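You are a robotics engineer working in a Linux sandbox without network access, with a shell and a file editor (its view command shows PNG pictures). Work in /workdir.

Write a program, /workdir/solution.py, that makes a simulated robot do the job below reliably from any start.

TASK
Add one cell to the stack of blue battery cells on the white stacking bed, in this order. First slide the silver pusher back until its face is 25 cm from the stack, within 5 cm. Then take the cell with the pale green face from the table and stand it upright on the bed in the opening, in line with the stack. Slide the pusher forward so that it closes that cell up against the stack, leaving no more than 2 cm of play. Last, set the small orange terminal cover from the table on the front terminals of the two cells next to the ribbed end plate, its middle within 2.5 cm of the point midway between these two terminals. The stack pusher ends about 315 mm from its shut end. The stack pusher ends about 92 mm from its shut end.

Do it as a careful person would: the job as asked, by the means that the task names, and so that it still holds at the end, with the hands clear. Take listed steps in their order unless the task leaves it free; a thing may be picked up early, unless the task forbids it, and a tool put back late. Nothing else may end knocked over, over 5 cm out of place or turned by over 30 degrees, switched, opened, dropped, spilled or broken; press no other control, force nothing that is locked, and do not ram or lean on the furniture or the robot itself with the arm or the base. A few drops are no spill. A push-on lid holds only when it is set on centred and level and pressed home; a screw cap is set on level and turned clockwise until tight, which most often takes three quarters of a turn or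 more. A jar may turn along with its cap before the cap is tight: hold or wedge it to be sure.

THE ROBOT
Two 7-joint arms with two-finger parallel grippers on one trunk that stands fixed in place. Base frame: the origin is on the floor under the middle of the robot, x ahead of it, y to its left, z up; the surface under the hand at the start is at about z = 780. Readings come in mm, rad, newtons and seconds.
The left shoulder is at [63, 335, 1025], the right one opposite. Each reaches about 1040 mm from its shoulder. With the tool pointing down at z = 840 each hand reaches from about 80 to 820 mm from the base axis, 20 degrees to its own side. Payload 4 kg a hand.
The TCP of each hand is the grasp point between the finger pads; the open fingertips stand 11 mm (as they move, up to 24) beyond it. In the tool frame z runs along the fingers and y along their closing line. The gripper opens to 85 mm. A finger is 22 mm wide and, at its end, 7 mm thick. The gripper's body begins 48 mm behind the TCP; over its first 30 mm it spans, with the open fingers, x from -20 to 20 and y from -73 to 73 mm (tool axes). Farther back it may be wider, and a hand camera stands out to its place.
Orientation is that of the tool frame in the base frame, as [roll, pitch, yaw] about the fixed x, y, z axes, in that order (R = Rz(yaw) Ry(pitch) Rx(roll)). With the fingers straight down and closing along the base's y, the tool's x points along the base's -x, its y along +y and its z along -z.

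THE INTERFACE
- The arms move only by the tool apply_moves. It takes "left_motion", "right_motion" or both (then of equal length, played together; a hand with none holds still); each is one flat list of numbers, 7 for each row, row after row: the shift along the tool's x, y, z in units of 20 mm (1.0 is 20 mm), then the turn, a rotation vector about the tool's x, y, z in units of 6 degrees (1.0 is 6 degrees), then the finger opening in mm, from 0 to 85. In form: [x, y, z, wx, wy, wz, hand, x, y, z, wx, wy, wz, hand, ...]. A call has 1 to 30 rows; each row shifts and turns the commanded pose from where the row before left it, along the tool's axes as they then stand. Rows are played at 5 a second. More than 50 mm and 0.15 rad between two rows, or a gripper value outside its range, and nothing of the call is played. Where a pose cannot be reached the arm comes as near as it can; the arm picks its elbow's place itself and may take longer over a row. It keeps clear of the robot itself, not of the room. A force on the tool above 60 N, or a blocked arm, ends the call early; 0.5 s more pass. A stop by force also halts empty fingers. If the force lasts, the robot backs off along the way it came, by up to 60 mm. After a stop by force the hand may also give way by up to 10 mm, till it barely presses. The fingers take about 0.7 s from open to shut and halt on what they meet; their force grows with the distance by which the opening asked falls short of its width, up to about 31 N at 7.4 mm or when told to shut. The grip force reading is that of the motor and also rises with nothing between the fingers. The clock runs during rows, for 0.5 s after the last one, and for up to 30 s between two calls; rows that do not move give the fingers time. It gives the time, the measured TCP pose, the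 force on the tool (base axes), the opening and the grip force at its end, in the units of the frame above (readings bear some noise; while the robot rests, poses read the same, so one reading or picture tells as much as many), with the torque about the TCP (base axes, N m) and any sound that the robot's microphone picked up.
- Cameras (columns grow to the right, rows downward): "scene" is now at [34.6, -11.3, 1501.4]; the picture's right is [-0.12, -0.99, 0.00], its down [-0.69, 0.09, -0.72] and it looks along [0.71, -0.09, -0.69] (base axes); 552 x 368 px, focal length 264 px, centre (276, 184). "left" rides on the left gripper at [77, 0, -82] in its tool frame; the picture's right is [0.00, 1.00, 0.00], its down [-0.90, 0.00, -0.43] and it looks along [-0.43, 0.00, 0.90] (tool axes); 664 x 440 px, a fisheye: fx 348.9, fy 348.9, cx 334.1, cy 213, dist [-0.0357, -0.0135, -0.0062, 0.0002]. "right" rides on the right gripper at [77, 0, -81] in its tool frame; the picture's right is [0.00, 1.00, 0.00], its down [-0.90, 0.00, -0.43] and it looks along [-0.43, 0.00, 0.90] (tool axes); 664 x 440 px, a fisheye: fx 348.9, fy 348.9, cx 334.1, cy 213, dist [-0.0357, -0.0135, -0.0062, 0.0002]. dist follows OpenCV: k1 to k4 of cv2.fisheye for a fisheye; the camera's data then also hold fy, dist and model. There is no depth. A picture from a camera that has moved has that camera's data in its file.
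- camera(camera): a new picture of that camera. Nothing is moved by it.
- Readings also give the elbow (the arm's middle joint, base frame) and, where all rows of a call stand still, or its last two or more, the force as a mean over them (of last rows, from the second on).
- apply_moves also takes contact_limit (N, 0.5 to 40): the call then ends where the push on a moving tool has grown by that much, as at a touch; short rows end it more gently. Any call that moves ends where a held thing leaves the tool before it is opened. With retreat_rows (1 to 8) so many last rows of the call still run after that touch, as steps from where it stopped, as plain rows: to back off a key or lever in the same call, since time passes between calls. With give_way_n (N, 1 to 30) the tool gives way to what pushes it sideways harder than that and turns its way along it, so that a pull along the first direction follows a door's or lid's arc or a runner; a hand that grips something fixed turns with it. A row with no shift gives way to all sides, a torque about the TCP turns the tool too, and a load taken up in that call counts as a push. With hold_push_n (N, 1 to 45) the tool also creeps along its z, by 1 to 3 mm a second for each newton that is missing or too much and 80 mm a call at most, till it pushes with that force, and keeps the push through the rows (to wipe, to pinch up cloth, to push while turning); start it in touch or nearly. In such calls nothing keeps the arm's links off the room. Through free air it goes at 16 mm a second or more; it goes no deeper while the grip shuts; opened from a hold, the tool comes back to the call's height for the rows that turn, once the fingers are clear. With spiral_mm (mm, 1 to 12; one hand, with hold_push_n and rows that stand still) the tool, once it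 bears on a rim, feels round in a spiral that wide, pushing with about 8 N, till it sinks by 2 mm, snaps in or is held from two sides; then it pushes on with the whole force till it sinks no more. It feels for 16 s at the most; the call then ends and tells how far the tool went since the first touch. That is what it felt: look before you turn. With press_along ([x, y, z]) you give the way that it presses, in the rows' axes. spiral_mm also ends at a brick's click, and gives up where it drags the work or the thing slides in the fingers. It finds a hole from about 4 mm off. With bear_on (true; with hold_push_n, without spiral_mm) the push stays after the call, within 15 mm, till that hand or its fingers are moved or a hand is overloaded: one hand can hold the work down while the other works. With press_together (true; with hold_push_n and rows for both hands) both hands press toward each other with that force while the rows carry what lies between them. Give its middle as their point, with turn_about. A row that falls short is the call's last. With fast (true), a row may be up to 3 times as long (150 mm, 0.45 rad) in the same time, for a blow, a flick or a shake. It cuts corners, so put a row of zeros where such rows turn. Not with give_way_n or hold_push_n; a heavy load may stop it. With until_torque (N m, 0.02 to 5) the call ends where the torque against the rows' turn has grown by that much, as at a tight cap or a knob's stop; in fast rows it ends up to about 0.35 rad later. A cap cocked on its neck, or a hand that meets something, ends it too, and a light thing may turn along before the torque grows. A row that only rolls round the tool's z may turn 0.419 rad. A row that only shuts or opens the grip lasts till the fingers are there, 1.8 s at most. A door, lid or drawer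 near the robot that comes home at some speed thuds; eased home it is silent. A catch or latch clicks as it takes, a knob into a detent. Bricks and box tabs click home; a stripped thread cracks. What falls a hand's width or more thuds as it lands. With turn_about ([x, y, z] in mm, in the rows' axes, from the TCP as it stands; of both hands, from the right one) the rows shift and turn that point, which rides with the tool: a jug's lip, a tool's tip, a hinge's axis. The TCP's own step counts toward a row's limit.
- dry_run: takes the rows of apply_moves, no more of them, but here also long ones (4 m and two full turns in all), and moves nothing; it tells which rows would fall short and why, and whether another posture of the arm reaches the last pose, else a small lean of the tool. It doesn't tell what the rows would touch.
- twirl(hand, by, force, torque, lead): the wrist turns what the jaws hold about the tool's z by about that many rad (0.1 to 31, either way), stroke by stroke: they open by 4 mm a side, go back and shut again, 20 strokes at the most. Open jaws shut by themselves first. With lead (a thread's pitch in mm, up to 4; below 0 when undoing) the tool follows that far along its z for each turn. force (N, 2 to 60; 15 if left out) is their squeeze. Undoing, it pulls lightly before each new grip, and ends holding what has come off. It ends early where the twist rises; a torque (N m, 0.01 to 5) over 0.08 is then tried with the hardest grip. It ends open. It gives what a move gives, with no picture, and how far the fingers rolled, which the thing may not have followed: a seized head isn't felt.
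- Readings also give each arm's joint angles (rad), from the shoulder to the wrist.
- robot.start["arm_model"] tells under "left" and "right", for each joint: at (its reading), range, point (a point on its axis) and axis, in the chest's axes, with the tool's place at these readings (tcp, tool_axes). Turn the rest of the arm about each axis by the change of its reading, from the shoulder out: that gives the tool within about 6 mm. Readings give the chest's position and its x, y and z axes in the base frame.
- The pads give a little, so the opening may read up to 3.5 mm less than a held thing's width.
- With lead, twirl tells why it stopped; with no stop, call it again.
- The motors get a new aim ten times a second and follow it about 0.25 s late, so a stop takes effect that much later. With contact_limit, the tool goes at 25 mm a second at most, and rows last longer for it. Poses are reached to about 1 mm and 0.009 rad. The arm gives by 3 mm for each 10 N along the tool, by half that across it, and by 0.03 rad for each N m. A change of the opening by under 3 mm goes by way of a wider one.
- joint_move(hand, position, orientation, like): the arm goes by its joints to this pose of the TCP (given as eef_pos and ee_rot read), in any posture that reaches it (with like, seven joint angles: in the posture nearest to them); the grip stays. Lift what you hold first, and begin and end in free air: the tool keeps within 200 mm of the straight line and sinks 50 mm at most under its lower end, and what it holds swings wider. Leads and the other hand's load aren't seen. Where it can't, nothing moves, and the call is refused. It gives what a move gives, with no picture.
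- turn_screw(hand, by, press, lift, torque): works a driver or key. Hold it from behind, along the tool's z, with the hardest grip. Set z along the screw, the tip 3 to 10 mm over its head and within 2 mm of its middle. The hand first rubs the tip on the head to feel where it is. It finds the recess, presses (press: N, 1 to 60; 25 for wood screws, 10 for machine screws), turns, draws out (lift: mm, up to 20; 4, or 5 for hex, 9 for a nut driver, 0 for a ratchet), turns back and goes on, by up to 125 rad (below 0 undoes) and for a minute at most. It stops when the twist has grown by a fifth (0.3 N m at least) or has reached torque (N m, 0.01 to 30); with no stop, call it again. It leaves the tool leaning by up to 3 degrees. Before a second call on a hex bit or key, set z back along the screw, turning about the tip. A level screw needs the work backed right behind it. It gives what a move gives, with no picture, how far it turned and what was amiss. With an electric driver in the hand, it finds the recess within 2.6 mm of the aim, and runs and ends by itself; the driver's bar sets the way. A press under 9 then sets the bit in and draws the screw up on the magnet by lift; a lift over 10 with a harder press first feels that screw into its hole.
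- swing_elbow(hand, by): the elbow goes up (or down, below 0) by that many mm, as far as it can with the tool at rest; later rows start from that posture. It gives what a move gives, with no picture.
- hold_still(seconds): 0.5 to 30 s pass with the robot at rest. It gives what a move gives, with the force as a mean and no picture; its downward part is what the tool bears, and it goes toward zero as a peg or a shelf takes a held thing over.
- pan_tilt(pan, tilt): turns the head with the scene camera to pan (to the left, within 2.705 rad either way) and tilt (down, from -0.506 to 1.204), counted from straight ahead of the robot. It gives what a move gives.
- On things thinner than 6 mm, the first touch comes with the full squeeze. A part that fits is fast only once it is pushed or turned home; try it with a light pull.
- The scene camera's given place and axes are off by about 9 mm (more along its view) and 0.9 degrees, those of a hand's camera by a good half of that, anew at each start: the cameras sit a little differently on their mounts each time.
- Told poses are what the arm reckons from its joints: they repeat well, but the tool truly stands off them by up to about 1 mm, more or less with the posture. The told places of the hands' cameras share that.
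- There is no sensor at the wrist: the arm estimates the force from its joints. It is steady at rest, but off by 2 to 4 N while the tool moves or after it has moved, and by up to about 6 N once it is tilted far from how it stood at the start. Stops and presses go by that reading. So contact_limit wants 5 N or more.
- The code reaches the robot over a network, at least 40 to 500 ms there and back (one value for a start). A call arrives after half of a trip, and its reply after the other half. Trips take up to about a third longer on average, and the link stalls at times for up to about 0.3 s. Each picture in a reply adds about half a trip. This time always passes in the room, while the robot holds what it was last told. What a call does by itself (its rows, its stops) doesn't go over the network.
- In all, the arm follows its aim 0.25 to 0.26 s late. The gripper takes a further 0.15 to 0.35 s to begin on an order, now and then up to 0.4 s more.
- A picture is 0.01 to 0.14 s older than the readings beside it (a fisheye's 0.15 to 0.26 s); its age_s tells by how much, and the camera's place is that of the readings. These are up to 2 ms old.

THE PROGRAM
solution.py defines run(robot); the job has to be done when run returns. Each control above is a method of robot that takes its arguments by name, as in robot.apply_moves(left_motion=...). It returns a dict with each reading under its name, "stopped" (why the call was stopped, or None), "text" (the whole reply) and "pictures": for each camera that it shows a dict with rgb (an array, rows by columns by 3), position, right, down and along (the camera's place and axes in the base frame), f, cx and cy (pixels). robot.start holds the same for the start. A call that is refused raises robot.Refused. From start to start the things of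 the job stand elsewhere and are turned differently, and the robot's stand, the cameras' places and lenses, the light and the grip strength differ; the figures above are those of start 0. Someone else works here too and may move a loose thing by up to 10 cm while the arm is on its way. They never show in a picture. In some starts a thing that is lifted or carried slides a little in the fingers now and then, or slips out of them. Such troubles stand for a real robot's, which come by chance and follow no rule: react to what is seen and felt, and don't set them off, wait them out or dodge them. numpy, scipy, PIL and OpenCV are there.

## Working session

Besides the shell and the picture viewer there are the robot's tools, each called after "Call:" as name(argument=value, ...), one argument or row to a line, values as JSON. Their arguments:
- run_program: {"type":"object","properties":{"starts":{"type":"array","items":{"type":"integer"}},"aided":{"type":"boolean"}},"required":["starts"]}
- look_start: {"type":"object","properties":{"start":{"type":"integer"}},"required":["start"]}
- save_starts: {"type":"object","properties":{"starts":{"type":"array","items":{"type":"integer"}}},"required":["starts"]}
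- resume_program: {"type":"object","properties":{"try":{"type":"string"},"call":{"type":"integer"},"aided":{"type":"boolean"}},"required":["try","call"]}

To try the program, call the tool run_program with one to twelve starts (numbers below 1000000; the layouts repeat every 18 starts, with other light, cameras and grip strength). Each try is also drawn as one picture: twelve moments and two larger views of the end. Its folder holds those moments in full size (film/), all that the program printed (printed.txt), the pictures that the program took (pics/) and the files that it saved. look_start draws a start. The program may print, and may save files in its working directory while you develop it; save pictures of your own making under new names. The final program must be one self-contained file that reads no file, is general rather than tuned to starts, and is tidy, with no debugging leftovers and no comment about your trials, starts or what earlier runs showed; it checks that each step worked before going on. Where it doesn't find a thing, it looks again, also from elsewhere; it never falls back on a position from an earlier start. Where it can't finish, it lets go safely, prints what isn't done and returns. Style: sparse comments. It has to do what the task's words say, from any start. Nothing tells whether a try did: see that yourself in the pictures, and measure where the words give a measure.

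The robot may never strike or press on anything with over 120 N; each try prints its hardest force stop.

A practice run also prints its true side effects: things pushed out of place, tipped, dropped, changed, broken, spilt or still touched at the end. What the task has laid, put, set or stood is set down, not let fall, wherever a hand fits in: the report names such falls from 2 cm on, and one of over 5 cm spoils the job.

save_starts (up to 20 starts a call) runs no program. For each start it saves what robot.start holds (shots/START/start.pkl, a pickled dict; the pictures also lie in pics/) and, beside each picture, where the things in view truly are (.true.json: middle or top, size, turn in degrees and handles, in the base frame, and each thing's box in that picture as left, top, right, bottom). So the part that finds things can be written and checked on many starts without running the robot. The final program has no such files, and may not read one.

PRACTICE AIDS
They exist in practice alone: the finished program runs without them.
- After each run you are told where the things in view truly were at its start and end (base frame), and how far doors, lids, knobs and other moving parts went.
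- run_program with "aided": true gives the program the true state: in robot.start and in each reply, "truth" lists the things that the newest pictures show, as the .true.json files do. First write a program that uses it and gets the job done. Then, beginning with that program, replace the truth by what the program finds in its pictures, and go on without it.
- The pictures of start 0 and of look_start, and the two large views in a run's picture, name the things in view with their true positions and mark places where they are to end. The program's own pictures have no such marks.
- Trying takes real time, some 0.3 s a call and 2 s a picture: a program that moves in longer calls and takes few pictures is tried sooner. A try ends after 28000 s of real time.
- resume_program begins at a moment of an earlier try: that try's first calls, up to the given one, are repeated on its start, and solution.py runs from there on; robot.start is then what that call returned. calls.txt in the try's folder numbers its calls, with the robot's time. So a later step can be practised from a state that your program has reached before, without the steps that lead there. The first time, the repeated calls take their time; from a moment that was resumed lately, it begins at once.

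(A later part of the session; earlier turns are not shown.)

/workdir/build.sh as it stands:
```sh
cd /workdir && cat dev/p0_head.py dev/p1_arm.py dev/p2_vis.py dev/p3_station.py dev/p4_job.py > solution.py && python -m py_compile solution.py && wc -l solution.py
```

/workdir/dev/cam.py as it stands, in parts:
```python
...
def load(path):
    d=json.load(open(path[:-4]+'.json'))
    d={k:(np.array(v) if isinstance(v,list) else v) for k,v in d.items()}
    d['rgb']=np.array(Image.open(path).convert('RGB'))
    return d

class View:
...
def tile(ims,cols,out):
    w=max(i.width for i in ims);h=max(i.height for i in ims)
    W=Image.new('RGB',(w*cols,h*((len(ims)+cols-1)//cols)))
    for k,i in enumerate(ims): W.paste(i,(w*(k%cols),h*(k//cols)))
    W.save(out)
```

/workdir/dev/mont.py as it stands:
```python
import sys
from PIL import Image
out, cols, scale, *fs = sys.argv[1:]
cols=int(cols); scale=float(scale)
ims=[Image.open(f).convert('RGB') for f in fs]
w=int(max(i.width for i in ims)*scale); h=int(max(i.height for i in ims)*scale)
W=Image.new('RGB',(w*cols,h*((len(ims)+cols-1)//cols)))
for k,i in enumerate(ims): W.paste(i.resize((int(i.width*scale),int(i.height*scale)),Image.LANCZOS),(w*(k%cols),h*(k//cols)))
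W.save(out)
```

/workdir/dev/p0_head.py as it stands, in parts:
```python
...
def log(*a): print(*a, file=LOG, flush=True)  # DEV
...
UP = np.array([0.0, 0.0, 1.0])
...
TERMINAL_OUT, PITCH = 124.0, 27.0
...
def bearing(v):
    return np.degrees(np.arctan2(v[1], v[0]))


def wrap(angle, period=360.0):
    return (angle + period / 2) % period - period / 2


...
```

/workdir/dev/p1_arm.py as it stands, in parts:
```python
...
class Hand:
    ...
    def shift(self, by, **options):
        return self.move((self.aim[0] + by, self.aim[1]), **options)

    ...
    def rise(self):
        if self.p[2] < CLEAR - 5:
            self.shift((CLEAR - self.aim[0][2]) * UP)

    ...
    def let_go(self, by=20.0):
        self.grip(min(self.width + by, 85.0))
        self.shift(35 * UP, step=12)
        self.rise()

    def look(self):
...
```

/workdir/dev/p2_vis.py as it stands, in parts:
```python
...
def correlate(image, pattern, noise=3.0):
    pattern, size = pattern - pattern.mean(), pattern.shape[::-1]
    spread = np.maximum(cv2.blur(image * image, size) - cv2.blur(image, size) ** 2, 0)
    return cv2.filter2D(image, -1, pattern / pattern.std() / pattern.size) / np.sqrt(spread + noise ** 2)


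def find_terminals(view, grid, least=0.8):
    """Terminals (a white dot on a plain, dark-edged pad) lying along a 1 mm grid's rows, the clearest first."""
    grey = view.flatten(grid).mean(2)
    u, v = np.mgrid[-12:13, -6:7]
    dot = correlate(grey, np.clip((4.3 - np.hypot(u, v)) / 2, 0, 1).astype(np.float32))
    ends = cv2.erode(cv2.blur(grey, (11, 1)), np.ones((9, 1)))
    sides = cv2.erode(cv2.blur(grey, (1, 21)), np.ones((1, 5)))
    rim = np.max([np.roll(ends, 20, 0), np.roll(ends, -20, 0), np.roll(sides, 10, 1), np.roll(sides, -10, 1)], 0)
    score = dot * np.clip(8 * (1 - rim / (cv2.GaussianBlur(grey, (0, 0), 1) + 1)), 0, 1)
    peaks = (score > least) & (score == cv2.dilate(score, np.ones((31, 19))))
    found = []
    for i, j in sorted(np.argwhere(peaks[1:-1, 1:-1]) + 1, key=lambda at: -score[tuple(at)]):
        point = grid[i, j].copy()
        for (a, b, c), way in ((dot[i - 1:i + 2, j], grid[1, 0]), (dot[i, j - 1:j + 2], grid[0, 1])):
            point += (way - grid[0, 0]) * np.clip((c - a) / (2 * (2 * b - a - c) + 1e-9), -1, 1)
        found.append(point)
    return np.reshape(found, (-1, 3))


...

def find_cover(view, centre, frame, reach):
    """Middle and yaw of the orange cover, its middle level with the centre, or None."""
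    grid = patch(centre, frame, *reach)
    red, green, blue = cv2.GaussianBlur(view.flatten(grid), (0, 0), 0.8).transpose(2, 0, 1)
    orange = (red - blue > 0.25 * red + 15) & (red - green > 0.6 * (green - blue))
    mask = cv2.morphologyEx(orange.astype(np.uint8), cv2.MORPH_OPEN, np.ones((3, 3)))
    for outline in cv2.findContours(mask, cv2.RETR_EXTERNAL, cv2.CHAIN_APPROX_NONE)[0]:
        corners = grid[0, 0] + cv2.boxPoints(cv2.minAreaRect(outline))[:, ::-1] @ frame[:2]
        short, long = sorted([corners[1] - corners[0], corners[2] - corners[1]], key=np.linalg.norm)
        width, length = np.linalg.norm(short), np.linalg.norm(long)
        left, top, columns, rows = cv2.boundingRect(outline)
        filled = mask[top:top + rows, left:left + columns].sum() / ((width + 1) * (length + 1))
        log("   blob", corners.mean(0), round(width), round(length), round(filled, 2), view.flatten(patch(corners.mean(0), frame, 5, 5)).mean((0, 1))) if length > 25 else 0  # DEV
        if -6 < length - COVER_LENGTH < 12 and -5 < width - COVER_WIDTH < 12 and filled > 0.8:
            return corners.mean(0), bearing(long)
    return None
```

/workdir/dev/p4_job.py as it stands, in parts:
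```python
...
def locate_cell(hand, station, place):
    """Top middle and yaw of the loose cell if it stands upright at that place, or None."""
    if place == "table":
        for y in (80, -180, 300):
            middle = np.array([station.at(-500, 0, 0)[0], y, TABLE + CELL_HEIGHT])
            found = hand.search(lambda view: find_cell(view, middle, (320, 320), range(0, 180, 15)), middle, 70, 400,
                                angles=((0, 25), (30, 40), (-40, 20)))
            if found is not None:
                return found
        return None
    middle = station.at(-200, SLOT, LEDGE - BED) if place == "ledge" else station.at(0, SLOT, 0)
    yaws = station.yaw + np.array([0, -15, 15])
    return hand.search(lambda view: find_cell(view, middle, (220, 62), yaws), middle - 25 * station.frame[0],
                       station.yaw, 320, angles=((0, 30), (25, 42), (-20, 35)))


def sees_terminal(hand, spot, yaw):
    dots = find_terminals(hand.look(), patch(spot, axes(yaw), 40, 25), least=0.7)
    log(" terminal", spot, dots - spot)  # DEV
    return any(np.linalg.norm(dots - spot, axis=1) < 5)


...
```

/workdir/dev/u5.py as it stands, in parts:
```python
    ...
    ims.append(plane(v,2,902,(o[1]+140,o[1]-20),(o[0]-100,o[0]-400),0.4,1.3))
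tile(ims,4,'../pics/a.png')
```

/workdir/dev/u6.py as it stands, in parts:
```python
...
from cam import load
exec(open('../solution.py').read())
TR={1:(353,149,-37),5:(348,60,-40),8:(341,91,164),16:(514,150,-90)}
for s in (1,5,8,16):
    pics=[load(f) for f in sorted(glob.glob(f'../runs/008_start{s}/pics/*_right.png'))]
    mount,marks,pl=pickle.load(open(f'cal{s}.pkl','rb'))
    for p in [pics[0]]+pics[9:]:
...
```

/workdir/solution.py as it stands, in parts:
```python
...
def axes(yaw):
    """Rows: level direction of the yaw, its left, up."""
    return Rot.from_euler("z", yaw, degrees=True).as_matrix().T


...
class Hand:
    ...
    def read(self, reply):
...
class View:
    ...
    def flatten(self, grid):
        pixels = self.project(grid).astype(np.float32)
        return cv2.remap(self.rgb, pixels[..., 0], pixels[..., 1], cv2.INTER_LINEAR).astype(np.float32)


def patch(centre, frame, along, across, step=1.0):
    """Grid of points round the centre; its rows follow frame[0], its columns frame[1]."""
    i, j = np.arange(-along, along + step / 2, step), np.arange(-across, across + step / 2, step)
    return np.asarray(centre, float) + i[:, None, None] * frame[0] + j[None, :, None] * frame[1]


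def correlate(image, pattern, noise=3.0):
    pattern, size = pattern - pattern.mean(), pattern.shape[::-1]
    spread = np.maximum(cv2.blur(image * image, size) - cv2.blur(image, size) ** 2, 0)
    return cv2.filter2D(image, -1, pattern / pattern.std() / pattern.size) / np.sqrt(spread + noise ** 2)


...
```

```bash
cd /workdir && ls runs/010_start0 runs/010_start0/pics | head -70 | tr '\n' ' '; f=$(find runs/010_start0 -name log.txt); grep -n -v -E "^   (\.|dry every)" $f | cut -c1-190 | head -90
```

```text
runs/010_start0: calls.txt film film.png log.txt pics printed.txt solution.py  runs/010_start0/pics: 000_left.json 000_left.png 000_right.json 000_right.png 000_scene.json 000_scene.png 012_right.json 012_right.png 017_right.json 017_right.png 023_right.json 023_right.png 029_right.json 029_right.png 034_right.json 034_right.png 040_right.json 040_right.png 045_right.json 045_right.png 051_left.json 051_left.png 071_left.json 071_left.png 080_right.json 080_right.png 086_right.json 086_right.png 093_right.json 093_right.png 103_right.json 103_right.png 114_right.json 114_right.png 126_right.json 126_right.png 131_right.json 131_right.png 137_right.json 137_right.png 143_right.json 143_right.png 150_right.json 150_right.png 155_right.json 155_right.png 160_right.json 160_right.png 166_right.json 166_right.png 171_right.json 171_right.png 176_right.json 176_right.png 182_right.json 182_right.png 187_right.json 187_right.png 194_right.json 194_right.png 3: go left [ 400.  480. 1170.] 0 25
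7: go right [ 638.6 -150.  1180.8] 0 56
12:   truth [('stack pus', [738.0, 81.0, 899.0], -80.0, None, None), ('green-fac', [414.0, 89.0, 827.0], None, 109.0, 0), ('terminal ', [431.0, -199.0, 786.0], None, 94.0, 0)]
13: go right [ 759.3 -172.6 1130.6] 1 50
17:   truth [('stack pus', [738.0, 81.0, 899.0], -80.0, None, None), ('green-fac', [414.0, 89.0, 827.0], None, 109.0, 0), ('terminal ', [431.0, -199.0, 786.0], None, 94.0, 0)]
18: survey 7 10 7 [-0.  -0.2  0.3 -0.5 -0.2 -0.2] [ 907.7 -112.   973.7] -5.504072645412516 [-134.3 -108.3  -82.2  -54.6  -27.4    0. ] 6.722131158301977
19: go right [ 787.8 -248.  1123.9] 44 55
23:   truth [('stack pus', [738.0, 81.0, 899.0], -80.0, None, None), ('green-fac', [414.0, 89.0, 827.0], None, 109.0, 0), ('terminal ', [431.0, -199.0, 786.0], None, 94.0, 0)]
24: survey 5 10 7 [ 0.1 -4.   1.  -0.4 -0.1 -0.3] [ 911.3 -111.1  972.6] -5.58449122675469 [-135.  -109.   -82.7  -55.   -27.7    0. ] 8.343712087476547
25: go right [ 624.6 -133.3 1089.7] -6 76
29:   truth [('stack pus', [738.0, 81.0, 899.0], -80.0, None, None), ('green-fac', [414.0, 89.0, 827.0], None, 109.0, 0), ('terminal ', [431.0, -199.0, 786.0], None, 94.0, 0)]
30: survey 9 10 10 [ 0.1 -1.   9.4 -0.2 -0.  -0.6] [ 901.4 -123.3  967.5] -0.16479031414604214 [-110.1  -81.8  -54.6  -27.5    0. ] 2.2086849231537826
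31: go right [ 710.   -52.7 1118.6] 0 46
35:   truth [('stack pus', [738.0, 81.0, 899.0], -80.0, None, None), ('green-fac', [414.0, 89.0, 827.0], None, 109.0, 0), ('terminal ', [431.0, -199.0, 786.0], None, 94.0, 0)]
36: survey 10 10 10 [-2.7 -1.2 12.4 -0.4 -0.3  0. ] [ 900.7 -121.8  969. ] 0.20533387575438364 [-109.2  -81.2  -54.2  -27.3    0. ] 2.944690869461624
37: go right [ 699.3  -81.3 1115.8] -25 61
41:   truth [('stack pus', [738.0, 81.0, 899.0], -80.0, None, None), ('green-fac', [414.0, 89.0, 827.0], None, 109.0, 0), ('terminal ', [431.0, -199.0, 786.0], None, 94.0, 0)]
42: survey 10 10 10 [-1.2 -0.9 11.9 -0.5 -0.2  0. ] [ 900.6 -122.4  969.1] 0.23178230555052828 [-109.1  -81.2  -54.2  -27.2    0. ] 3.073512110145657
43: go right [ 669.9 -191.8 1110.4] 10 65
47:   truth [('stack pus', [738.0, 81.0, 899.0], -80.0, None, None), ('green-fac', [414.0, 89.0, 827.0], None, 109.0, 0), ('terminal ', [431.0, -199.0, 786.0], None, 94.0, 0)]
48: survey 10 10 10 [-1.  -1.2 11.7 -0.5 -0.1 -0. ] [ 900.7 -122.5  969.3] 0.21921074913947833 [-109.1  -81.2  -54.2  -27.2    0. ] 3.0907961995176265
49: go left [ 686.2   76.6 1101.6] 0 46
53:   truth [('stack pus', [738.0, 81.0, 899.0], -80.0, None, None), ('green-fac', [414.0, 89.0, 827.0], None, 109.0, 0), ('terminal ', [431.0, -199.0, 786.0], None, 94.0, 0)]
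54: face 200 137.86129799330055
56: go left [ 669.9   85.9 1000.3] 0 30
67: go left [ 685.7  202.1 1101.6] 0 46
71:   truth [('stack pus', [738.0, 215.0, 899.0], -214.2, None, None), ('green-fac', [414.0, 89.0, 827.0], None, 109.0, 0), ('terminal ', [431.0, -199.0, 786.0], None, 94.0, 0)]
72: face 325.4509929793577 272.081777974345
73: go left [ 400.  480. 1170.] 0 25
76: go right [ 347.6  -65.8 1126.3] 70 50
80:   truth [('stack pus', [738.0, 215.0, 899.0], -214.2, None, None), ('green-fac', [414.0, 89.0, 827.0], None, 109.0, 0), ('terminal ', [431.0, -199.0, 786.0], None, 94.0, 0)]
81:   band [560.4   4.8 875. ] [21.5 28. ] 83.0 123.77823
82:   band [561.2 251.1 875. ] [16.6 21.3] 24.0 55.980953
83:   band [560.3   4.8 875. ] [21.4 27.5] 83.0 123.24218
84: found None
85: go right [ 438.  -131.6 1077.6] 100 66
89:   truth [('stack pus', [738.0, 215.0, 899.0], -214.2, None, None), ('green-fac', [414.0, 89.0, 827.0], None, 109.0, 0), ('terminal ', [431.0, -199.0, 786.0], None, 94.0, 0)]
90:   band [570.3 226.3 875. ] [28.6 40. ] 11.0 33.699318
91:   band [570.3 226.3 875. ] [28.6 40. ] 11.0 33.689796
92: found None
93: go right [ 285.8   13.7 1138.8] 30 46
98:   truth [('stack pus', [738.0, 215.0, 899.0], -214.2, None, None), ('green-fac', [414.0, 89.0, 827.0], None, 109.0, 0), ('terminal ', [431.0, -199.0, 786.0], None, 94.0, 0)]
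99:   band [554.1 264.3 875. ] [17.8 25.6] 20.0 60.511566
100:   band [411.7  92.  875. ] [11.3 18.4] 247.0 253.92381
101: found (array([411.7,  92. , 875. ]), np.float64(108.99042264744566))
102: go right [414.3  84.4 957.5] 109 50
109:   truth [('stack pus', [738.0, 215.0, 899.0], -214.2, None, None), ('green-fac', [414.0, 89.0, 827.0], None, 109.0, 0), ('terminal ', [431.0, -199.0, 786.0], None, 94.0, 0)]
110: terminal [371.3 209.3 875. ] [[ 1.5 -1.6  0. ]]
118:   truth [('stack pus', [738.0, 215.0, 899.0], -214.2, None, None), ('green-fac', [677.0, -44.0, 978.0], None, 0.0, 2), ('terminal ', [431.0, -199.0, 786.0], None, 94.0, 0)]
124: go right [ 538.9  -43.9 1164.8] 0 56
128:   truth [('stack pus', [738.0, 215.0, 899.0], -214.2, None, None), ('green-fac', [677.0, -44.0, 950.0], None, 0.0, 0), ('terminal ', [431.0, -199.0, 786.0], None, 94.0, 0)]
129: found None
130: go right [ 523.1 -115.1 1132.8] 25 68
134:   truth [('stack pus', [738.0, 215.0, 899.0], -214.2, None, None), ('green-fac', [677.0, -44.0, 950.0], None, 0.0, 0), ('terminal ', [431.0, -199.0, 786.0], None, 94.0, 0)]
135: found None
136: go right [ 533.8    7.5 1152.3] -20 60
140:   truth [('stack pus', [738.0, 215.0, 899.0], -214.2, None, None), ('green-fac', [677.0, -44.0, 950.0], None, 0.0, 0), ('terminal ', [431.0, -199.0, 786.0], None, 94.0, 0)]
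141:   band [676.8 -40.  997.3] [31.6 43.1] 244.0 253.5238
142: found (array([676.8, -40. , 997.3]), np.float64(0.49594226827625265))
143: go right [ 544.8  -41.2 1067.3] 0 45
148:   truth [('stack pus', [738.0, 215.0, 899.0], -214.2, None, None), ('green-fac', [677.0, -44.0, 950.0], None, 0.0, 0), ('terminal ', [431.0, -199.0, 786.0], None, 94.0, 0)]
149: terminal [552.8 -41.1 997.3] []
150: go right [ 538.9  -43.9 1164.8] 0 56
155:   truth [('stack pus', [738.0, 215.0, 899.0], -214.2, None, None), ('green-fac', [677.0, -44.0, 950.0], None, 0.0, 0), ('terminal ', [431.0, -199.0, 786.0], None, 94.0, 0)]
156: found None
157: go right [ 523.1 -115.1 1132.8] 25 68
161:   truth [('stack pus', [738.0, 215.0, 899.0], -214.2, None, None), ('green-fac', [677.0, -44.0, 950.0], None, 0.0, 0), ('terminal ', [431.0, -199.0, 786.0], None, 94.0, 0)]
162: found None
163: go right [ 533.8    7.5 1152.3] -20 60
167:   truth [('stack pus', [738.0, 215.0, 899.0], -214.2, None, None), ('green-fac', [677.0, -44.0, 950.0], None, 0.0, 0), ('terminal ', [431.0, -199.0, 786.0], None, 94.0, 0)]
168: found None
169: go right [ 738.9  -43.2 1136.8] 0 56
173:   truth [('stack pus', [738.0, 215.0, 899.0], -214.2, None, None), ('green-fac', [677.0, -44.0, 950.0], None, 0.0, 0), ('terminal ', [431.0, -199.0, 786.0], None, 94.0, 0)]
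174: found None
175: go right [ 723.1 -114.3 1104.8] 25 68
179:   truth [('stack pus', [738.0, 215.0, 899.0], -214.2, None, None), ('green-fac', [677.0, -44.0, 950.0], None, 0.0, 0), ('terminal ', [431.0, -199.0, 786.0], None, 94.0, 0)]
180: found None
181: go right [ 733.7    8.3 1124.3] -20 60
185:   truth [('stack pus', [738.0, 215.0, 899.0], -214.2, None, None), ('green-fac', [677.0, -44.0, 950.0], None, 0.0, 0), ('terminal ', [431.0, -199.0, 786.0], None, 94.0, 0)]
186: found None
187: go right [ 347.6  -65.8 1126.3] 70 50
191:   truth [('stack pus', [738.0, 215.0, 899.0], -214.2, None, None), ('green-fac', [677.0, -44.0, 950.0], None, 0.0, 0), ('terminal ', [431.0, -199.0, 786.0], None, 94.0, 0)]
192:   band [560.4   5.3 875. ] [21.  28.9] 81.0 128.2
193:   band [561.1 251.6 875. ] [14.9 21.3] 23.0 55.307484
194:   band [560.3   5.4 875. ] [20.9 28.4] 80.0 127.58912
195: found None
196: go right [ 438.  -131.6 1077.6] 100 66
200:   truth [('stack pus', [738.0, 215.0, 899.0], -214.2, None, None), ('green-fac', [677.0, -44.0, 950.0], None, 0.0, 0), ('terminal ', [431.0, -199.0, 786.0], None, 94.0, 0)]
201: found None
202: go right [ 285.8   13.7 1138.8] 30 46
```

```bash
cd /workdir && P=runs/010_start0/pics; python dev/mont.py pics/a.png 3 0.9 $P/{080,086,093,103,114,126,131,137,143}_right.png
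```

```text
(no output)
```

View /workdir/pics/a.png

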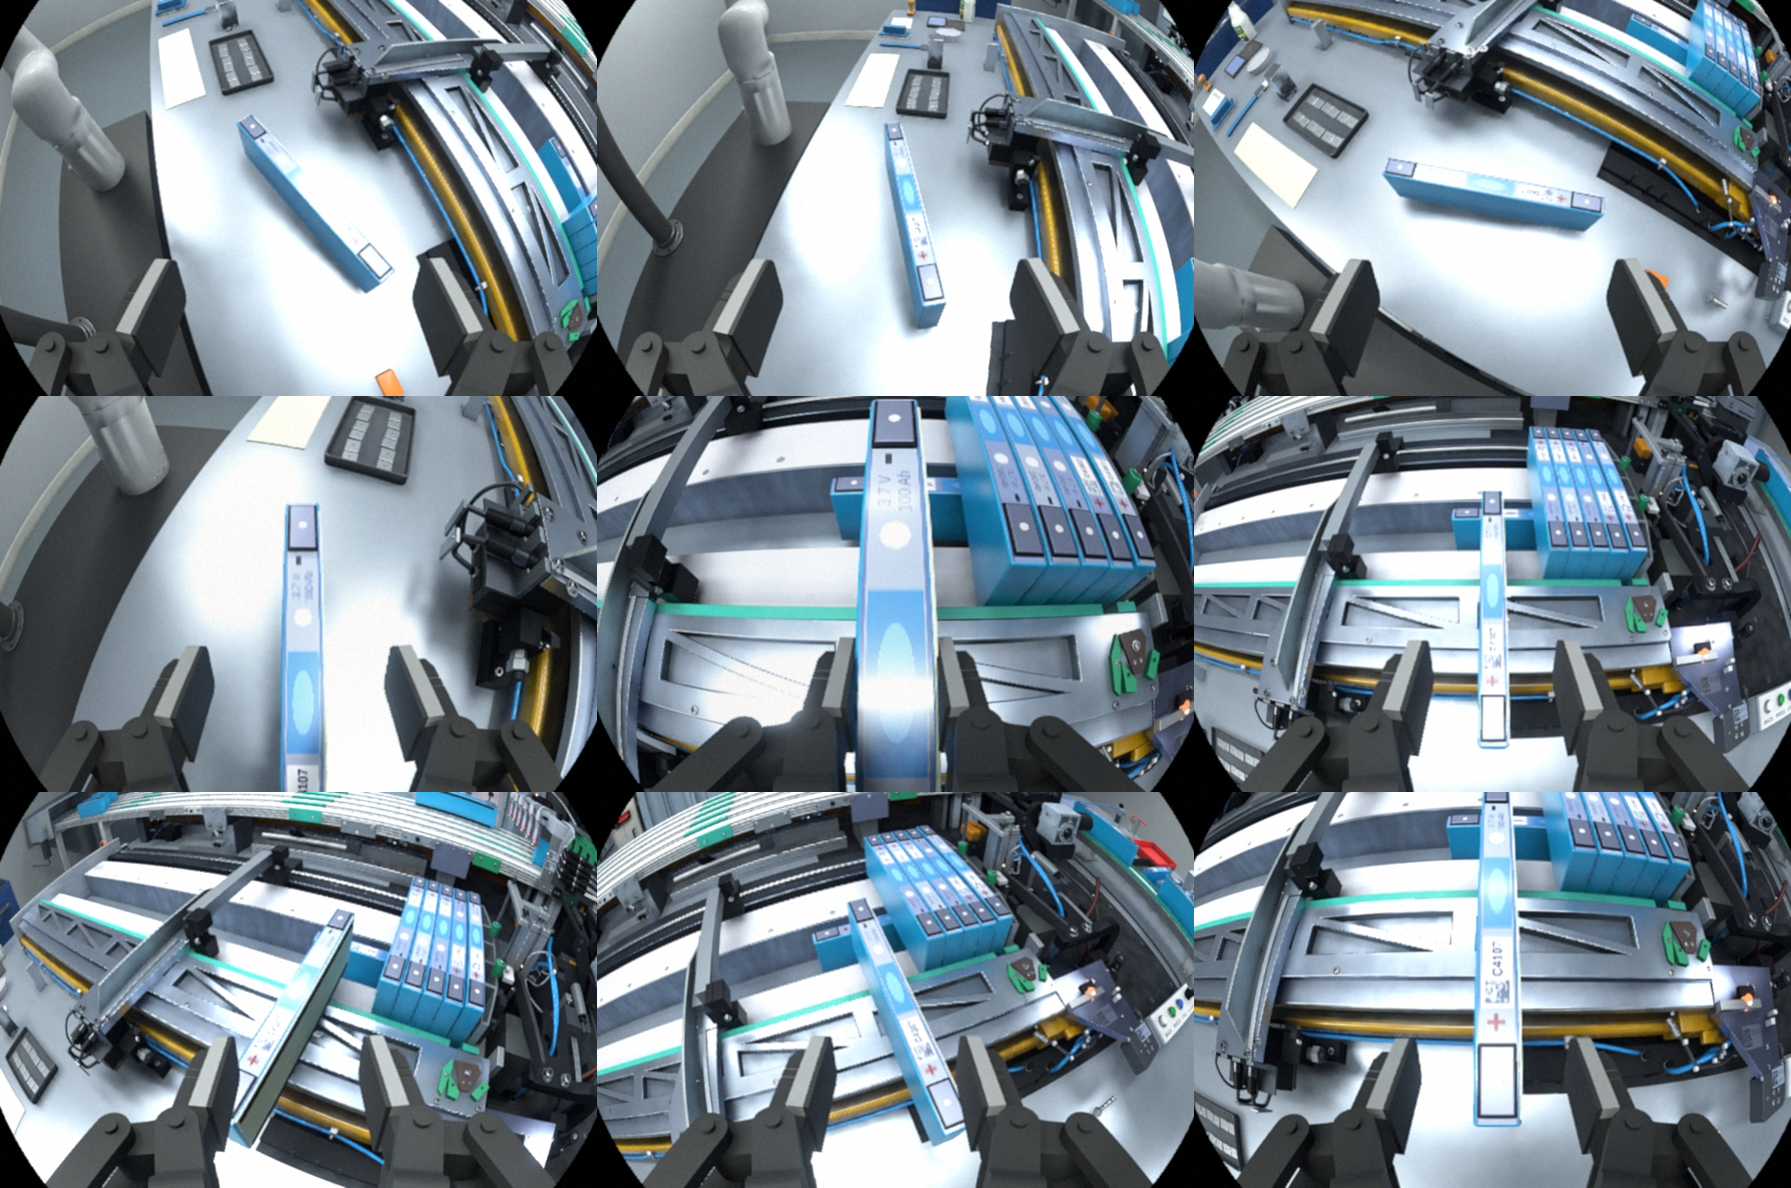

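```bash
cd /workdir/dev && cat > u7.py <<'EOF'
import glob, pickle, time
from cam import load,tile
from PIL import Image
exec(open('../solution.py').read())
np.set_printoptions(precision=2)
m0=np.array([-1,-1.2,11.7,-.5,-.1,0])
cases=[(f'../runs/010_start0/pics/{n}_right.png',m0,(414,89,875),109) for n in('080','086','093','103')]+[(f'../runs/010_start0/pics/{n}_right.png',m0,(677,-42,997),0) for n in('126','131','137','143')]
TR={1:(353,149,-37),5:(348,60,-40),8:(341,91,164),16:(514,150,-90)}
for s in TR:
    mount=pickle.load(open(f'cal{s}.pkl','rb'))[0]
    cases+=[(f,mount,(*TR[s][:2],875),TR[s][2]) for f in sorted(glob.glob(f'../runs/008_start{s}/pics/*_right.png'))[9:]]
def scores(grey):
    u,v=np.mgrid[-21:22,-11:12]
    d=np.maximum(np.abs(u)-20,np.abs(v)-10)
    rim=correlate(grey,-np.exp(-d**2/2.5).astype(np.float32))
    u, v = np.mgrid[-12:13, -6:7]
    dot = correlate(grey, np.clip((4.3 - np.hypot(u, v)) / 2, 0, 1).astype(np.float32))
    ends = cv2.erode(cv2.blur(grey, (11, 1)), np.ones((9, 1)))
    sides = cv2.erode(cv2.blur(grey, (1, 21)), np.ones((1, 5)))
    r = np.max([np.roll(ends, 20, 0), np.roll(ends, -20, 0), np.roll(sides, 10, 1), np.roll(sides, -10, 1)], 0)
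    return rim,dot,np.clip(8 * (1 - r / (cv2.GaussianBlur(grey, (0, 0), 1) + 1)), 0, 1)
ims=[]
for f,m,c,yaw in cases:
    v=View(load(f),m); out=''
    for dy in (0,5):
        g=patch(c,axes(yaw+dy),300,300); grey=v.flatten(g).mean(2); rim,dot,gate=scores(grey)
        rest=rim.copy()
        for sgn in(-1,1):
            i,j=300+sgn*124,int(300-sgn*124*np.sin(np.radians(dy))); w=np.s_[i-7:i+8,j-7:j+8]
            a=np.unravel_index(rim[w].argmax(),(15,15));b=np.unravel_index(dot[w].argmax(),(15,15))
            out+=' | rim %.2f dot %.2f gate %.1f d%s'%(rim[w].max(),dot[w].max(),gate[w][b],np.subtract(a,b)) if dy==0 else ' | %.2f'%rim[w].max()
            rest[w]=0
            if dy==0: ims.append(Image.fromarray(v.flatten(patch(g[i,j],axes(yaw),32,20,0.33)).astype(np.uint8)))
        if dy==0: out+=' other %.2f'%rest.max()
    print(f[8:],out)
tile(ims,16,'../pics/a.png')
EOF
python u7.py | sed 's/_right.png//; s/pics.//'
```

```text
010_start0/080  | rim 0.88 dot 0.27 gate 0.4 d[ 9 -5] | rim 0.56 dot 0.94 gate 1.0 d[-2  1] other 0.72 | 0.80 | 0.45
010_start0/086  | rim 0.87 dot 0.53 gate 1.0 d[-1  1] | rim 0.56 dot 0.88 gate 1.0 d[-1  1] other 0.73 | 0.74 | 0.48
010_start0/093  | rim 0.80 dot 0.85 gate 1.0 d[0 1] | rim 0.73 dot 0.85 gate 1.0 d[-1  1] other 0.71 | 0.70 | 0.64
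010_start0/103  | rim 0.00 dot 0.00 gate 1.0 d[5 5] | rim 0.77 dot 0.84 gate 1.0 d[-2  1] other 0.67 | 0.00 | 0.67
010_start0/126  | rim 0.88 dot 0.23 gate 0.1 d[-7  5] | rim 0.72 dot 0.93 gate 1.0 d[-2  0] other 0.80 | 0.78 | 0.57
010_start0/131  | rim 0.47 dot 0.37 gate 1.0 d[-3 -2] | rim 0.49 dot 0.91 gate 1.0 d[-3 -1] other 0.80 | 0.47 | 0.36
010_start0/137  | rim 0.89 dot 0.72 gate 1.0 d[0 0] | rim 0.47 dot 0.94 gate 1.0 d[-2  1] other 0.82 | 0.79 | 0.38
010_start0/143  | rim 0.91 dot 0.23 gate 0.1 d[7 5] | rim 0.17 dot 0.30 gate 0.8 d[5 4] other 0.79 | 0.80 | 0.15
008_start1/034  | rim 0.26 dot 0.21 gate 0.1 d[7 8] | rim 0.86 dot 0.74 gate 1.0 d[1 0] other 0.68 | 0.27 | 0.78
008_start1/037  | rim 0.63 dot 0.83 gate 1.0 d[ 1 -1] | rim 0.80 dot 0.92 gate 1.0 d[ 0 -1] other 0.72 | 0.56 | 0.75
008_start5/036  | rim 0.75 dot 0.94 gate 1.0 d[0 0] | rim 0.86 dot 0.32 gate 1.0 d[0 0] other 0.70 | 0.69 | 0.81
008_start5/039  | rim 0.66 dot 0.88 gate 1.0 d[ 2 -1] | rim 0.81 dot 0.35 gate 1.0 d[1 0] other 0.73 | 0.59 | 0.74
008_start8/034  | rim 0.89 dot 0.26 gate 1.0 d[0 1] | rim 0.62 dot 0.95 gate 1.0 d[-1  1] other 0.68 | 0.83 | 0.54
008_start8/037  | rim 0.69 dot 0.77 gate 1.0 d[0 1] | rim 0.33 dot 0.32 gate 1.0 d[ 1 -3] other 0.67 | 0.66 | 0.30
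008_start16/032  | rim 0.71 dot 0.93 gate 1.0 d[ 1 -1] | rim 0.85 dot 0.93 gate 1.0 d[ 0 -1] other 0.81 | 0.60 | 0.77
008_start16/035  | rim 0.58 dot 0.94 gate 1.0 d[1 0] | rim 0.86 dot 0.85 gate 1.0 d[1 0] other 0.89 | 0.49 | 0.73
```

View /workdir/pics/a.png

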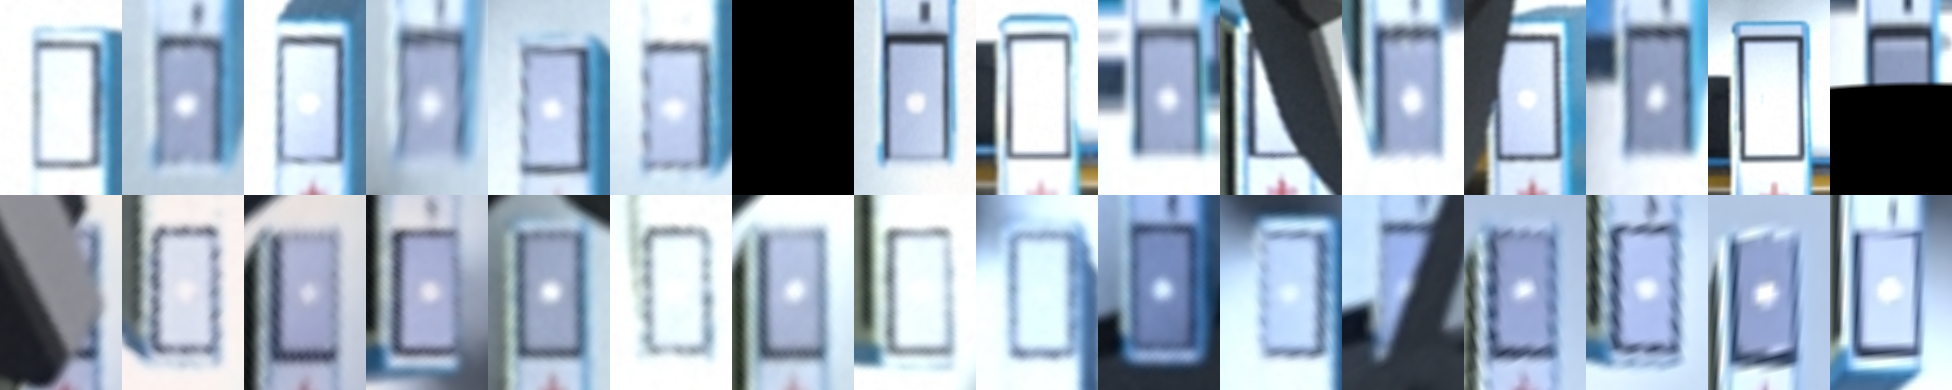

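```bash
cd /workdir && python - <<'EOF'
s=open('dev/p2_vis.py').read()
a=s.index('def find_terminals'); b=s.index('def find_cover')
s=s[:a]+'''def find_terminals(view, grid, least=0.8, by_rim=False):
    """Terminals lying along a 1 mm grid's rows, the clearest first.

    A terminal is a white dot on a dark-edged pad; in glare only its rim shows.
    """
    grey = view.flatten(grid).mean(2)
    u, v = np.mgrid[-12:13, -6:7]
    match = correlate(grey, np.clip((4.3 - np.hypot(u, v)) / 2, 0, 1))
    ends = cv2.erode(cv2.blur(grey, (11, 1)), np.ones((9, 1)))
    sides = cv2.erode(cv2.blur(grey, (1, 21)), np.ones((1, 5)))
    edge = np.max([np.roll(ends, 20, 0), np.roll(ends, -20, 0), np.roll(sides, 10, 1), np.roll(sides, -10, 1)], 0)
    score = match * np.clip(8 * (1 - edge / (cv2.GaussianBlur(grey, (0, 0), 1) + 1)), 0, 1)
    if by_rim:
        u, v = np.mgrid[-21:22, -11:12]
        rim = correlate(grey, -np.exp(-np.maximum(np.abs(u) - 20, np.abs(v) - 10) ** 2 / 2.5))
        match = score = np.maximum(score, rim)
    peaks = (score > least) & (score == cv2.dilate(score, np.ones((31, 19))))
    found = []
    for i, j in sorted(np.argwhere(peaks[1:-1, 1:-1]) + 1, key=lambda at: -score[tuple(at)]):
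        point = grid[i, j].copy()
        for (a, b, c), way in ((match[i - 1:i + 2, j], grid[1, 0]), (match[i, j - 1:j + 2], grid[0, 1])):
            point += (way - grid[0, 0]) * np.clip((c - a) / (2 * (2 * b - a - c) + 1e-9), -1, 1)
        found.append(point)
    return np.reshape(found, (-1, 3))


def has_blue_band(view, top, yaw):
    """Whether a cell's top lies there: bright, and bluer in the middle than on either side of it."""
    red, _, blue = view.flatten(patch(top, axes(yaw), 90, 7)).transpose(2, 0, 1)
    before, band, after = (np.median(1 - red[part] / (blue[part] + 1)) for part in np.s_[:55, 66:115, 126:])
    log("   band", top, round(before, 2), round(band, 2), round(after, 2), blue[66:115].min(), blue[66:115].mean())  # DEV
    return band > max(before, after) + 0.04 and blue[66:115].min() > 0.75 * blue[66:115].mean() > 90


def find_cell(view, centre, reach, yaws):
    """Top middle and yaw of an upright cell whose top is level with the centre, or None."""
    for yaw in yaws:
        dots = find_terminals(view, patch(centre, axes(yaw), *reach), 0.72, by_rim=True)
        for a, b in ((a, b) for i, a in enumerate(dots) for b in dots[:i]):
            length, turn = np.linalg.norm(a - b), wrap(bearing(a - b) - yaw, 180)
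            if abs(length - 2 * TERMINAL_OUT) < 7 and abs(turn) < 7 and has_blue_band(view, (a + b) / 2, yaw + turn):
                return (a + b) / 2, yaw + turn
    return None


'''+s[b:]
s=s.replace("    pattern, size = pattern - pattern.mean(), pattern.shape[::-1]","    pattern, size = np.float32(pattern - pattern.mean()), pattern.shape[::-1]")
open('dev/p2_vis.py','w').write(s)
s=open('dev/p4_job.py').read()
s=s.replace("range(0, 180, 15)","range(0, 180, 8)").replace("np.array([0, -15, 15])","np.array([0, -8, 8, -16, 16])")
s=s.replace("40, 25), least=0.7)","40, 25), 0.7, by_rim=True)")
open('dev/p4_job.py','w').write(s)
s=open('dev/p1_arm.py').read()
s=s.replace('''        self.shift(35 * UP, step=12)
        self.rise()
''','''        self.shift(45 * UP, step=12)
        self.opening = 85.0
        self.rise()
''')
open('dev/p1_arm.py','w').write(s)
EOF
sh build.sh; cd dev; cat > u8.py <<'EOF'
exec(open('u7.py').read().split('def scores')[0])
for f,m,c,yaw in cases:
    v=View(load(f),m);t=time.time()
    print(f[8:],find_cell(v,np.array([400,80,875.]),(320,320),range(0,180,8)) if c[2]<900 else find_cell(v,np.array([700,-42,997.]),(220,62),[0,-8,8]),c,round(time.time()-t,1))
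EOF
python u8.py | sed 's/_right.png//; s/pics.//; s/np.float64//; s/array//' | cut -c1-110; cat log.txt
```

```text
757 solution.py
010_start0/080 None (414, 89, 875) 3.1
010_start0/086 (([412.11,  90.11, 875.  ]), (108.88235975200325)) (414, 89, 875) 1.9
010_start0/093 (([411.72,  92.38, 875.  ]), (109.03628843544787)) (414, 89, 875) 2.0
010_start0/103 None (414, 89, 875) 3.5
010_start0/126 (([677.12, -40.22, 997.  ]), (0.5484956071844067)) (677, -42, 997) 0.0
010_start0/131 None (677, -42, 997) 0.1
010_start0/137 (([677.17, -39.98, 997.  ]), (0.5243371680493283)) (677, -42, 997) 0.0
010_start0/143 None (677, -42, 997) 0.1
008_start1/034 None (353, 149, 875) 3.2
008_start1/037 (([353.56, 149.76, 875.  ]), (142.89463136826757)) (353, 149, 875) 2.5
008_start5/036 (([348.64,  61.19, 875.  ]), (140.3688007700785)) (348, 60, 875) 2.3
008_start5/039 (([348.45,  61.16, 875.  ]), (140.30270956355602)) (348, 60, 875) 2.4
008_start8/034 (([340.86,  89.46, 875.  ]), (163.80579983011896)) (341, 91, 875) 2.5
008_start8/037 None (341, 91, 875) 2.9
008_start16/032 (([513.71, 151.01, 875.  ]), (90.05005049386415)) (514, 150, 875) 1.4
008_start16/035 (([513.19, 150.05, 875.  ]), (90.10212098480389)) (514, 150, 875) 1.4
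   band [560.28   5.29 875.  ] 0.55 0.29 0.23 83.0 123.3551
   band [411.9   90.89 875.  ] 0.0 0.0 0.12 251.0 254.25034
   band [560.25   5.32 875.  ] 0.55 0.29 0.23 83.0 123.195915
   band [411.87  90.89 875.  ] 0.0 0.0 0.12 251.0 254.2517
   band [569.97 226.89 875.  ] 0.2 0.45 0.22 11.0 33.55102
   band [570.01 226.93 875.  ] 0.2 0.45 0.22 11.0 33.65578
   band [412.11  90.11 875.  ] 0.03 0.42 0.12 244.0 253.38095
   band [411.72  92.38 875.  ] 0.04 0.19 0.01 247.0 253.92108
   band [677.12 -40.22 997.  ] 0.03 0.33 0.04 248.0 253.83537
   band [677.17 -39.98 997.  ] 0.06 0.44 0.14 244.0 253.52518
   band [353.56 149.76 875.  ] 0.16 0.48 0.07 205.0 222.37143
   band [348.64  61.19 875.  ] 0.02 0.41 0.06 244.0 253.41089
   band [571.43 -48.09 875.  ] 0.48 0.46 0.23 50.0 111.666664
   band [348.45  61.16 875.  ] 0.05 0.47 0.06 241.0 252.82314
   band [340.86  89.46 875.  ] 0.06 0.52 0.33 245.0 253.49252
   band [570.69 245.81 875.  ] 0.4 0.59 0.56 83.0 132.77687
   band [568.96  -2.73 875.  ] 0.57 0.54 0.39 49.0 124.43674
   band [513.71 151.01 875.  ] 0.22 0.43 0.11 244.0 253.22993
   band [513.19 150.05 875.  ] 0.11 0.41 0.02 242.0 252.52518
```

```bash
cd /workdir && sed -n '105,123p' runs/010_start0/log.txt | cut -c1-170; sed -n '57,66p' runs/010_start0/log.txt | cut -c1-170; sed -n '115,124p' runs/010_start0/calls.txt | cut -c1-150
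```

```text
   . right 97.8 [414.   84.1 957. ] off [-0.3 -0.3 -0.5] F [ 0.3  1.2 -0.2] w 85.2 [ 0.1  0.7 -0.4  1.7 -0.8  0.9  2. ] 
   dry every row is in reach
   . right 99.5 [413.9  84.3 957.1] off [-0.4 -0.1 -0.4] F [ 0.   0.7 -0.3] w 65.3 [ 0.1  0.7 -0.4  1.7 -0.8  0.9  2. ] 
   . right 100.3 [413.9  84.3 957.1] off [-0.4 -0.1 -0.4] F [-0.1  0.9 -0.3] w 65.3 [ 0.1  0.7 -0.4  1.7 -0.8  0.9  2. ] 
   truth [('stack pus', [738.0, 215.0, 899.0], -214.2, None, None), ('green-fac', [414.0, 89.0, 827.0], None, 109.0, 0), ('terminal ', [431.0, -199.0, 786.0], None, 94.0,
 terminal [371.3 209.3 875. ] [[ 1.5 -1.6  0. ]]
   . right 101.5 [414.1  84.6 902.4] off [-0.2  0.2 -0.1] F [ 1.7  0.7 -0.3] w 65.3 [ 0.1  0.8 -0.5  1.7 -0.9  0.8  2.1] 
   . right 103.4 [414.3  84.5 867.7] off [0.  0.1 0.2] F [-0.5  1.7  0.8] w 65.3 [ 0.1  0.8 -0.5  1.8 -0.9  0.7  2.2] 
   . right 105.4 [415.8  84.7 867.7] off [1.5 0.3 0.2] F [1.8 2.4 1.1] w 26.4 [ 0.1  0.8 -0.5  1.8 -0.9  0.7  2.2] 
   . right 106.9 [414.7  84.  891.5] off [ 0.4 -0.4 -1. ] F [  1.1   0.9 -14.5] w 26.4 [ 0.1  0.8 -0.5  1.7 -0.8  0.8  2.1] 
   . right 114.0 [ 559.3  -44.1 1068.3] off [-1.1 -0.3 -0.5] F [ -0.1   2.2 -16.7] w 26.4 [ 1.7  0.6  1.4  1.9 -0.3  0.4 -0.4] 
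   . right 115.7 [ 669.5  -43.8 1018. ] off [-0.9 -0.4 -1.8] F [ -0.5   1.4 -17.2] w 26.4 [ 1.3  0.7  1.   1.7 -0.4  0.3 -0.3] 
   . right 117.2 [ 670.4  -43.8 1019.4] off [ 0.  -0.4 -0.4] F [ -0.7   1.5 -17.1] w 26.4 [ 1.3  0.7  1.   1.7 -0.4  0.3 -0.3] 
   truth [('stack pus', [738.0, 215.0, 899.0], -214.2, None, None), ('green-fac', [677.0, -44.0, 978.0], None, 0.0, 2), ('terminal ', [431.0, -199.0, 786.0], None, 94.0, 
   . right 118.3 [ 670.5  -44.1 1001.6] off [ 0.1 -0.7 -0.2] F [ -0.1   2.3 -14.8] w 26.4 [ 1.2  0.7  1.   1.7 -0.4  0.3 -0.3] 
   . right 120.8 [670.5 -43.4 992.2] off [0. 0. 0.] F [  0.8   3.1 -12.4] w 26.4 [ 1.2  0.7  1.   1.7 -0.4  0.2 -0.3] stopped in row 10 (right hand): the force on the too
   . right 123.7 [670.4 -43.1 990.9] off [-0.1  0.3 -1.3] F [-0.7  3.6 -0.4] w 46.0 [ 1.2  0.7  1.   1.7 -0.4  0.2 -0.3] 
   . right 124.9 [ 670.5  -43.9 1026.4] off [ 0.  -0.5 -0.8] F [ 1.1  2.7 -1.6] w 46.4 [ 1.3  0.7  1.   1.7 -0.4  0.3 -0.3] 
   . right 126.0 [ 670.3  -44.  1089. ] off [-0.2 -0.6 -1. ] F [ 0.6  2.3 -1.4] w 46.0 [ 1.3  0.6  1.1  1.5 -0.3  0.5 -0.3] 
   dry every row is in reach
   . left 49.2 [ 669.2   86.2 1000.4] off [-0.7  0.3  0.1] F [-2.3  1.  -0.5] w 50.4 [ 0.5  0.6 -0.1  1.4  0.4  0.8 -0.7] 
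   . left 51.3 [669.9  85.6 960.7] off [-0.  -0.3  0.4] F [-2.1  1.5  0.6] w 50.4 [ 0.5  0.6 -0.   1.4  0.4  0.7 -0.8] 
   . left 53.1 [669.8  88.  960.4] off [-0.1  2.1  0.1] F [-1.7  3.6  0.5] w 4.8 [ 0.5  0.6 -0.   1.4  0.4  0.7 -0.8] 
   . left 59.2 [669.5 209.  960.5] off [  0.1 -12.5   0.2] F [  4.1 -12.4   0.5] w 4.8 [ 0.2  0.5 -0.1  1.6  0.4  0.5 -0.5] 
   . left 60.4 [669.7 222.5 960.3] off [  0.4 -13.5   0. ] F [ -0.8 -12.5  -0.1] w 4.8 [ 0.1  0.5 -0.1  1.6  0.3  0.5 -0.5] 
   . left 61.7 [669.8 222.2 960.4] off [ 0.1 -0.3  0.1] F [-3.2  0.6  0.9] w 4.8 [ 0.2  0.5 -0.1  1.6  0.4  0.5 -0.5] 
   . left 63.5 [669.5 221.4 960.6] off [-0.2 -1.1  0.3] F [-2.   1.4 -1. ] w 44.9 [ 0.2  0.5 -0.1  1.6  0.4  0.5 -0.5] 
   . left 64.6 [669.5 221.2 995.3] off [-0.2 -1.3  0. ] F [-2.7  0.7 -1.3] w 44.9 [ 0.1  0.5 -0.1  1.6  0.3  0.6 -0.5] 
   . left 65.8 [ 669.4  221.4 1090. ] off [-0.3 -1.1  0. ] F [-2.3  1.2 -0.7] w 44.9 [ 0.1  0.4 -0.2  1.4  0.3  0.9 -0.4] 
115 132.0 s dry_run
116 136.2 s apply_moves
117 137.0 s apply_moves
118 137.0 s camera
119 137.1 s dry_run
120 137.2 s dry_run
121 138.9 s apply_moves
122 140.5 s apply_moves
123 141.2 s apply_moves
124 141.3 s camera
```

Call:
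run_program(
  starts=[0,16],
  aided=true,
)

```text
start 0: the program ran to its end; ended at 241 s after 212 calls; force stops 0; side effects: none; picture: runs/011_start0/film.png
truly, at the start (base frame, mm): stack pusher middle [738.0, 81.0, 899.0], slid to -80.0 (shut 90.0, open -500.0); green-faced battery cell middle [414.0, 89.0, 827.0], turned 109.0 degrees; stacking bed middle [891.0, 307.0, 872.0], turned -90.0 degrees; terminal cover middle [431.0, -199.0, 786.0], turned 94.0 degrees; first two front terminals top [776.0, -221.0, 973.0], turned -90.0 degrees; bolt middle [452.0, -350.0, 789.0], turned -90.0 degrees
truly, at the end (base frame, mm): stack pusher middle [738.0, -5.0, 899.0], slid to 6.5 (shut 90.0, open -500.0); green-faced battery cell middle [899.0, -83.0, 922.0], turned 0.0 degrees; stacking bed middle [891.0, 307.0, 872.0], turned -90.0 degrees; terminal cover middle [780.0, -217.0, 978.0], turned 92.0 degrees; first two front terminals top [776.0, -221.0, 973.0], turned -90.0 degrees; pusher back button middle [510.0, -580.0, 832.0], slid to -0.0 (shut 0.0, open 5.0); height gauge block middle [410.0, 630.0, 825.0], turned -85.0 degrees; busbar middle [423.0, 469.0, 787.0], turned -94.0 degrees; busbar middle [375.0, 469.0, 787.0], turned -93.0 degrees; busbar tray middle [400.0, 470.0, 790.0], turned -90.0 degrees; stack press button middle [510.0, -635.0, 832.0], slid to -0.0 (shut 0.0, open 5.0); busbar middle [423.0, 525.0, 787.0], turned -89.0 degrees; busbar middle [375.0, 525.0, 787.0], turned -94.0 degrees; busbar middle [423.0, 413.0, 787.0], turned -91.0 degrees; busbar middle [375.0, 413.0, 787.0], turned -87.0 degrees; bolt middle [452.0, -350.0, 789.0], turned -90.0 degrees
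truly, parts that move: stack pusher slides from 90 (shut) to -500 (open) mm: -80 at the start, -215 to 6.5 on the way, 6.5 at the end; hold-down clamp slides from 0 (shut) to 10 (open) mm: -0 at the start, -0 to -0 on the way, -0 at the end; pusher back button slides from 0 (shut) to 5 (open) mm: -0 at the start, -0 to -0 on the way, -0 at the end; stack press button slides from 0 (shut) to 5 (open) mm: -0 at the start, -0 to -0 on the way, -0 at the end

start 16: the program crashed; ended at 203 s after 192 calls; force stops 0; side effects: pusher is still touched; picture: runs/011_start16/film.png
truly, at the start (base frame, mm): stack pusher middle [788.0, 131.0, 899.0], slid to -80.0 (shut 90.0, open -500.0); green-faced battery cell middle [514.0, 150.0, 827.0], turned -90.0 degrees; stacking bed middle [941.0, 357.0, 872.0], turned -90.0 degrees; terminal cover middle [499.0, -134.0, 786.0], turned -75.0 degrees; first two front terminals top [826.0, -171.0, 973.0], turned -90.0 degrees; bolt middle [514.0, -300.0, 789.0], turned -90.0 degrees
truly, at the end (base frame, mm): stack pusher middle [788.0, 44.0, 899.0], slid to 6.8 (shut 90.0, open -500.0); green-faced battery cell middle [950.0, -33.0, 922.0], turned 180.0 degrees; stacking bed middle [941.0, 357.0, 872.0], turned -90.0 degrees; terminal cover middle [499.0, -134.0, 786.0], turned -75.0 degrees; first two front terminals top [826.0, -171.0, 973.0], turned -90.0 degrees; hold-down clamp middle [950.0, -233.0, 1026.0], slid to -0.0 (shut 0.0, open 10.0); battery cell middle [950.0, -76.0, 922.0], turned 180.0 degrees; battery cell middle [950.0, -103.0, 922.0], turned 180.0 degrees; battery cell middle [950.0, -74.0, 831.0], turned -90.0 degrees; battery cell middle [951.0, -185.0, 926.0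], turned 0.0 degrees; battery cell middle [950.0, -157.0, 922.0], turned 0.0 degrees; battery cell middle [951.0, -130.0, 922.0], turned 180.0 degrees; ribbed end plate middle [950.0, -214.0, 914.0], turned -90.0 degrees; bolt middle [514.0, -300.0, 789.0], turned -90.0 degrees
truly, parts that move: stack pusher slides from 90 (shut) to -500 (open) mm: -80 at the start, -213.7 to 6.8 on the way, 6.8 at the end; hold-down clamp slides from 0 (shut) to 10 (open) mm: -0 at the start, -0 to -0 on the way, -0 at the end
Traceback (most recent call last):
  File "solution.py", line 754, in run
    close_pusher(left, right, station, face)
    ~~~~~~~~~~~~^^^^^^^^^^^^^^^^^^^^^^^^^^^^
  File "solution.py", line 539, in close_pusher
    excess = measure() - play
             ~~~~~~~^^
  File "solution.py", line 529, in measure
    raise Failed("the new cell was not seen beside the stack")
<run_path>.Failed: the new cell was not seen beside the stack
```

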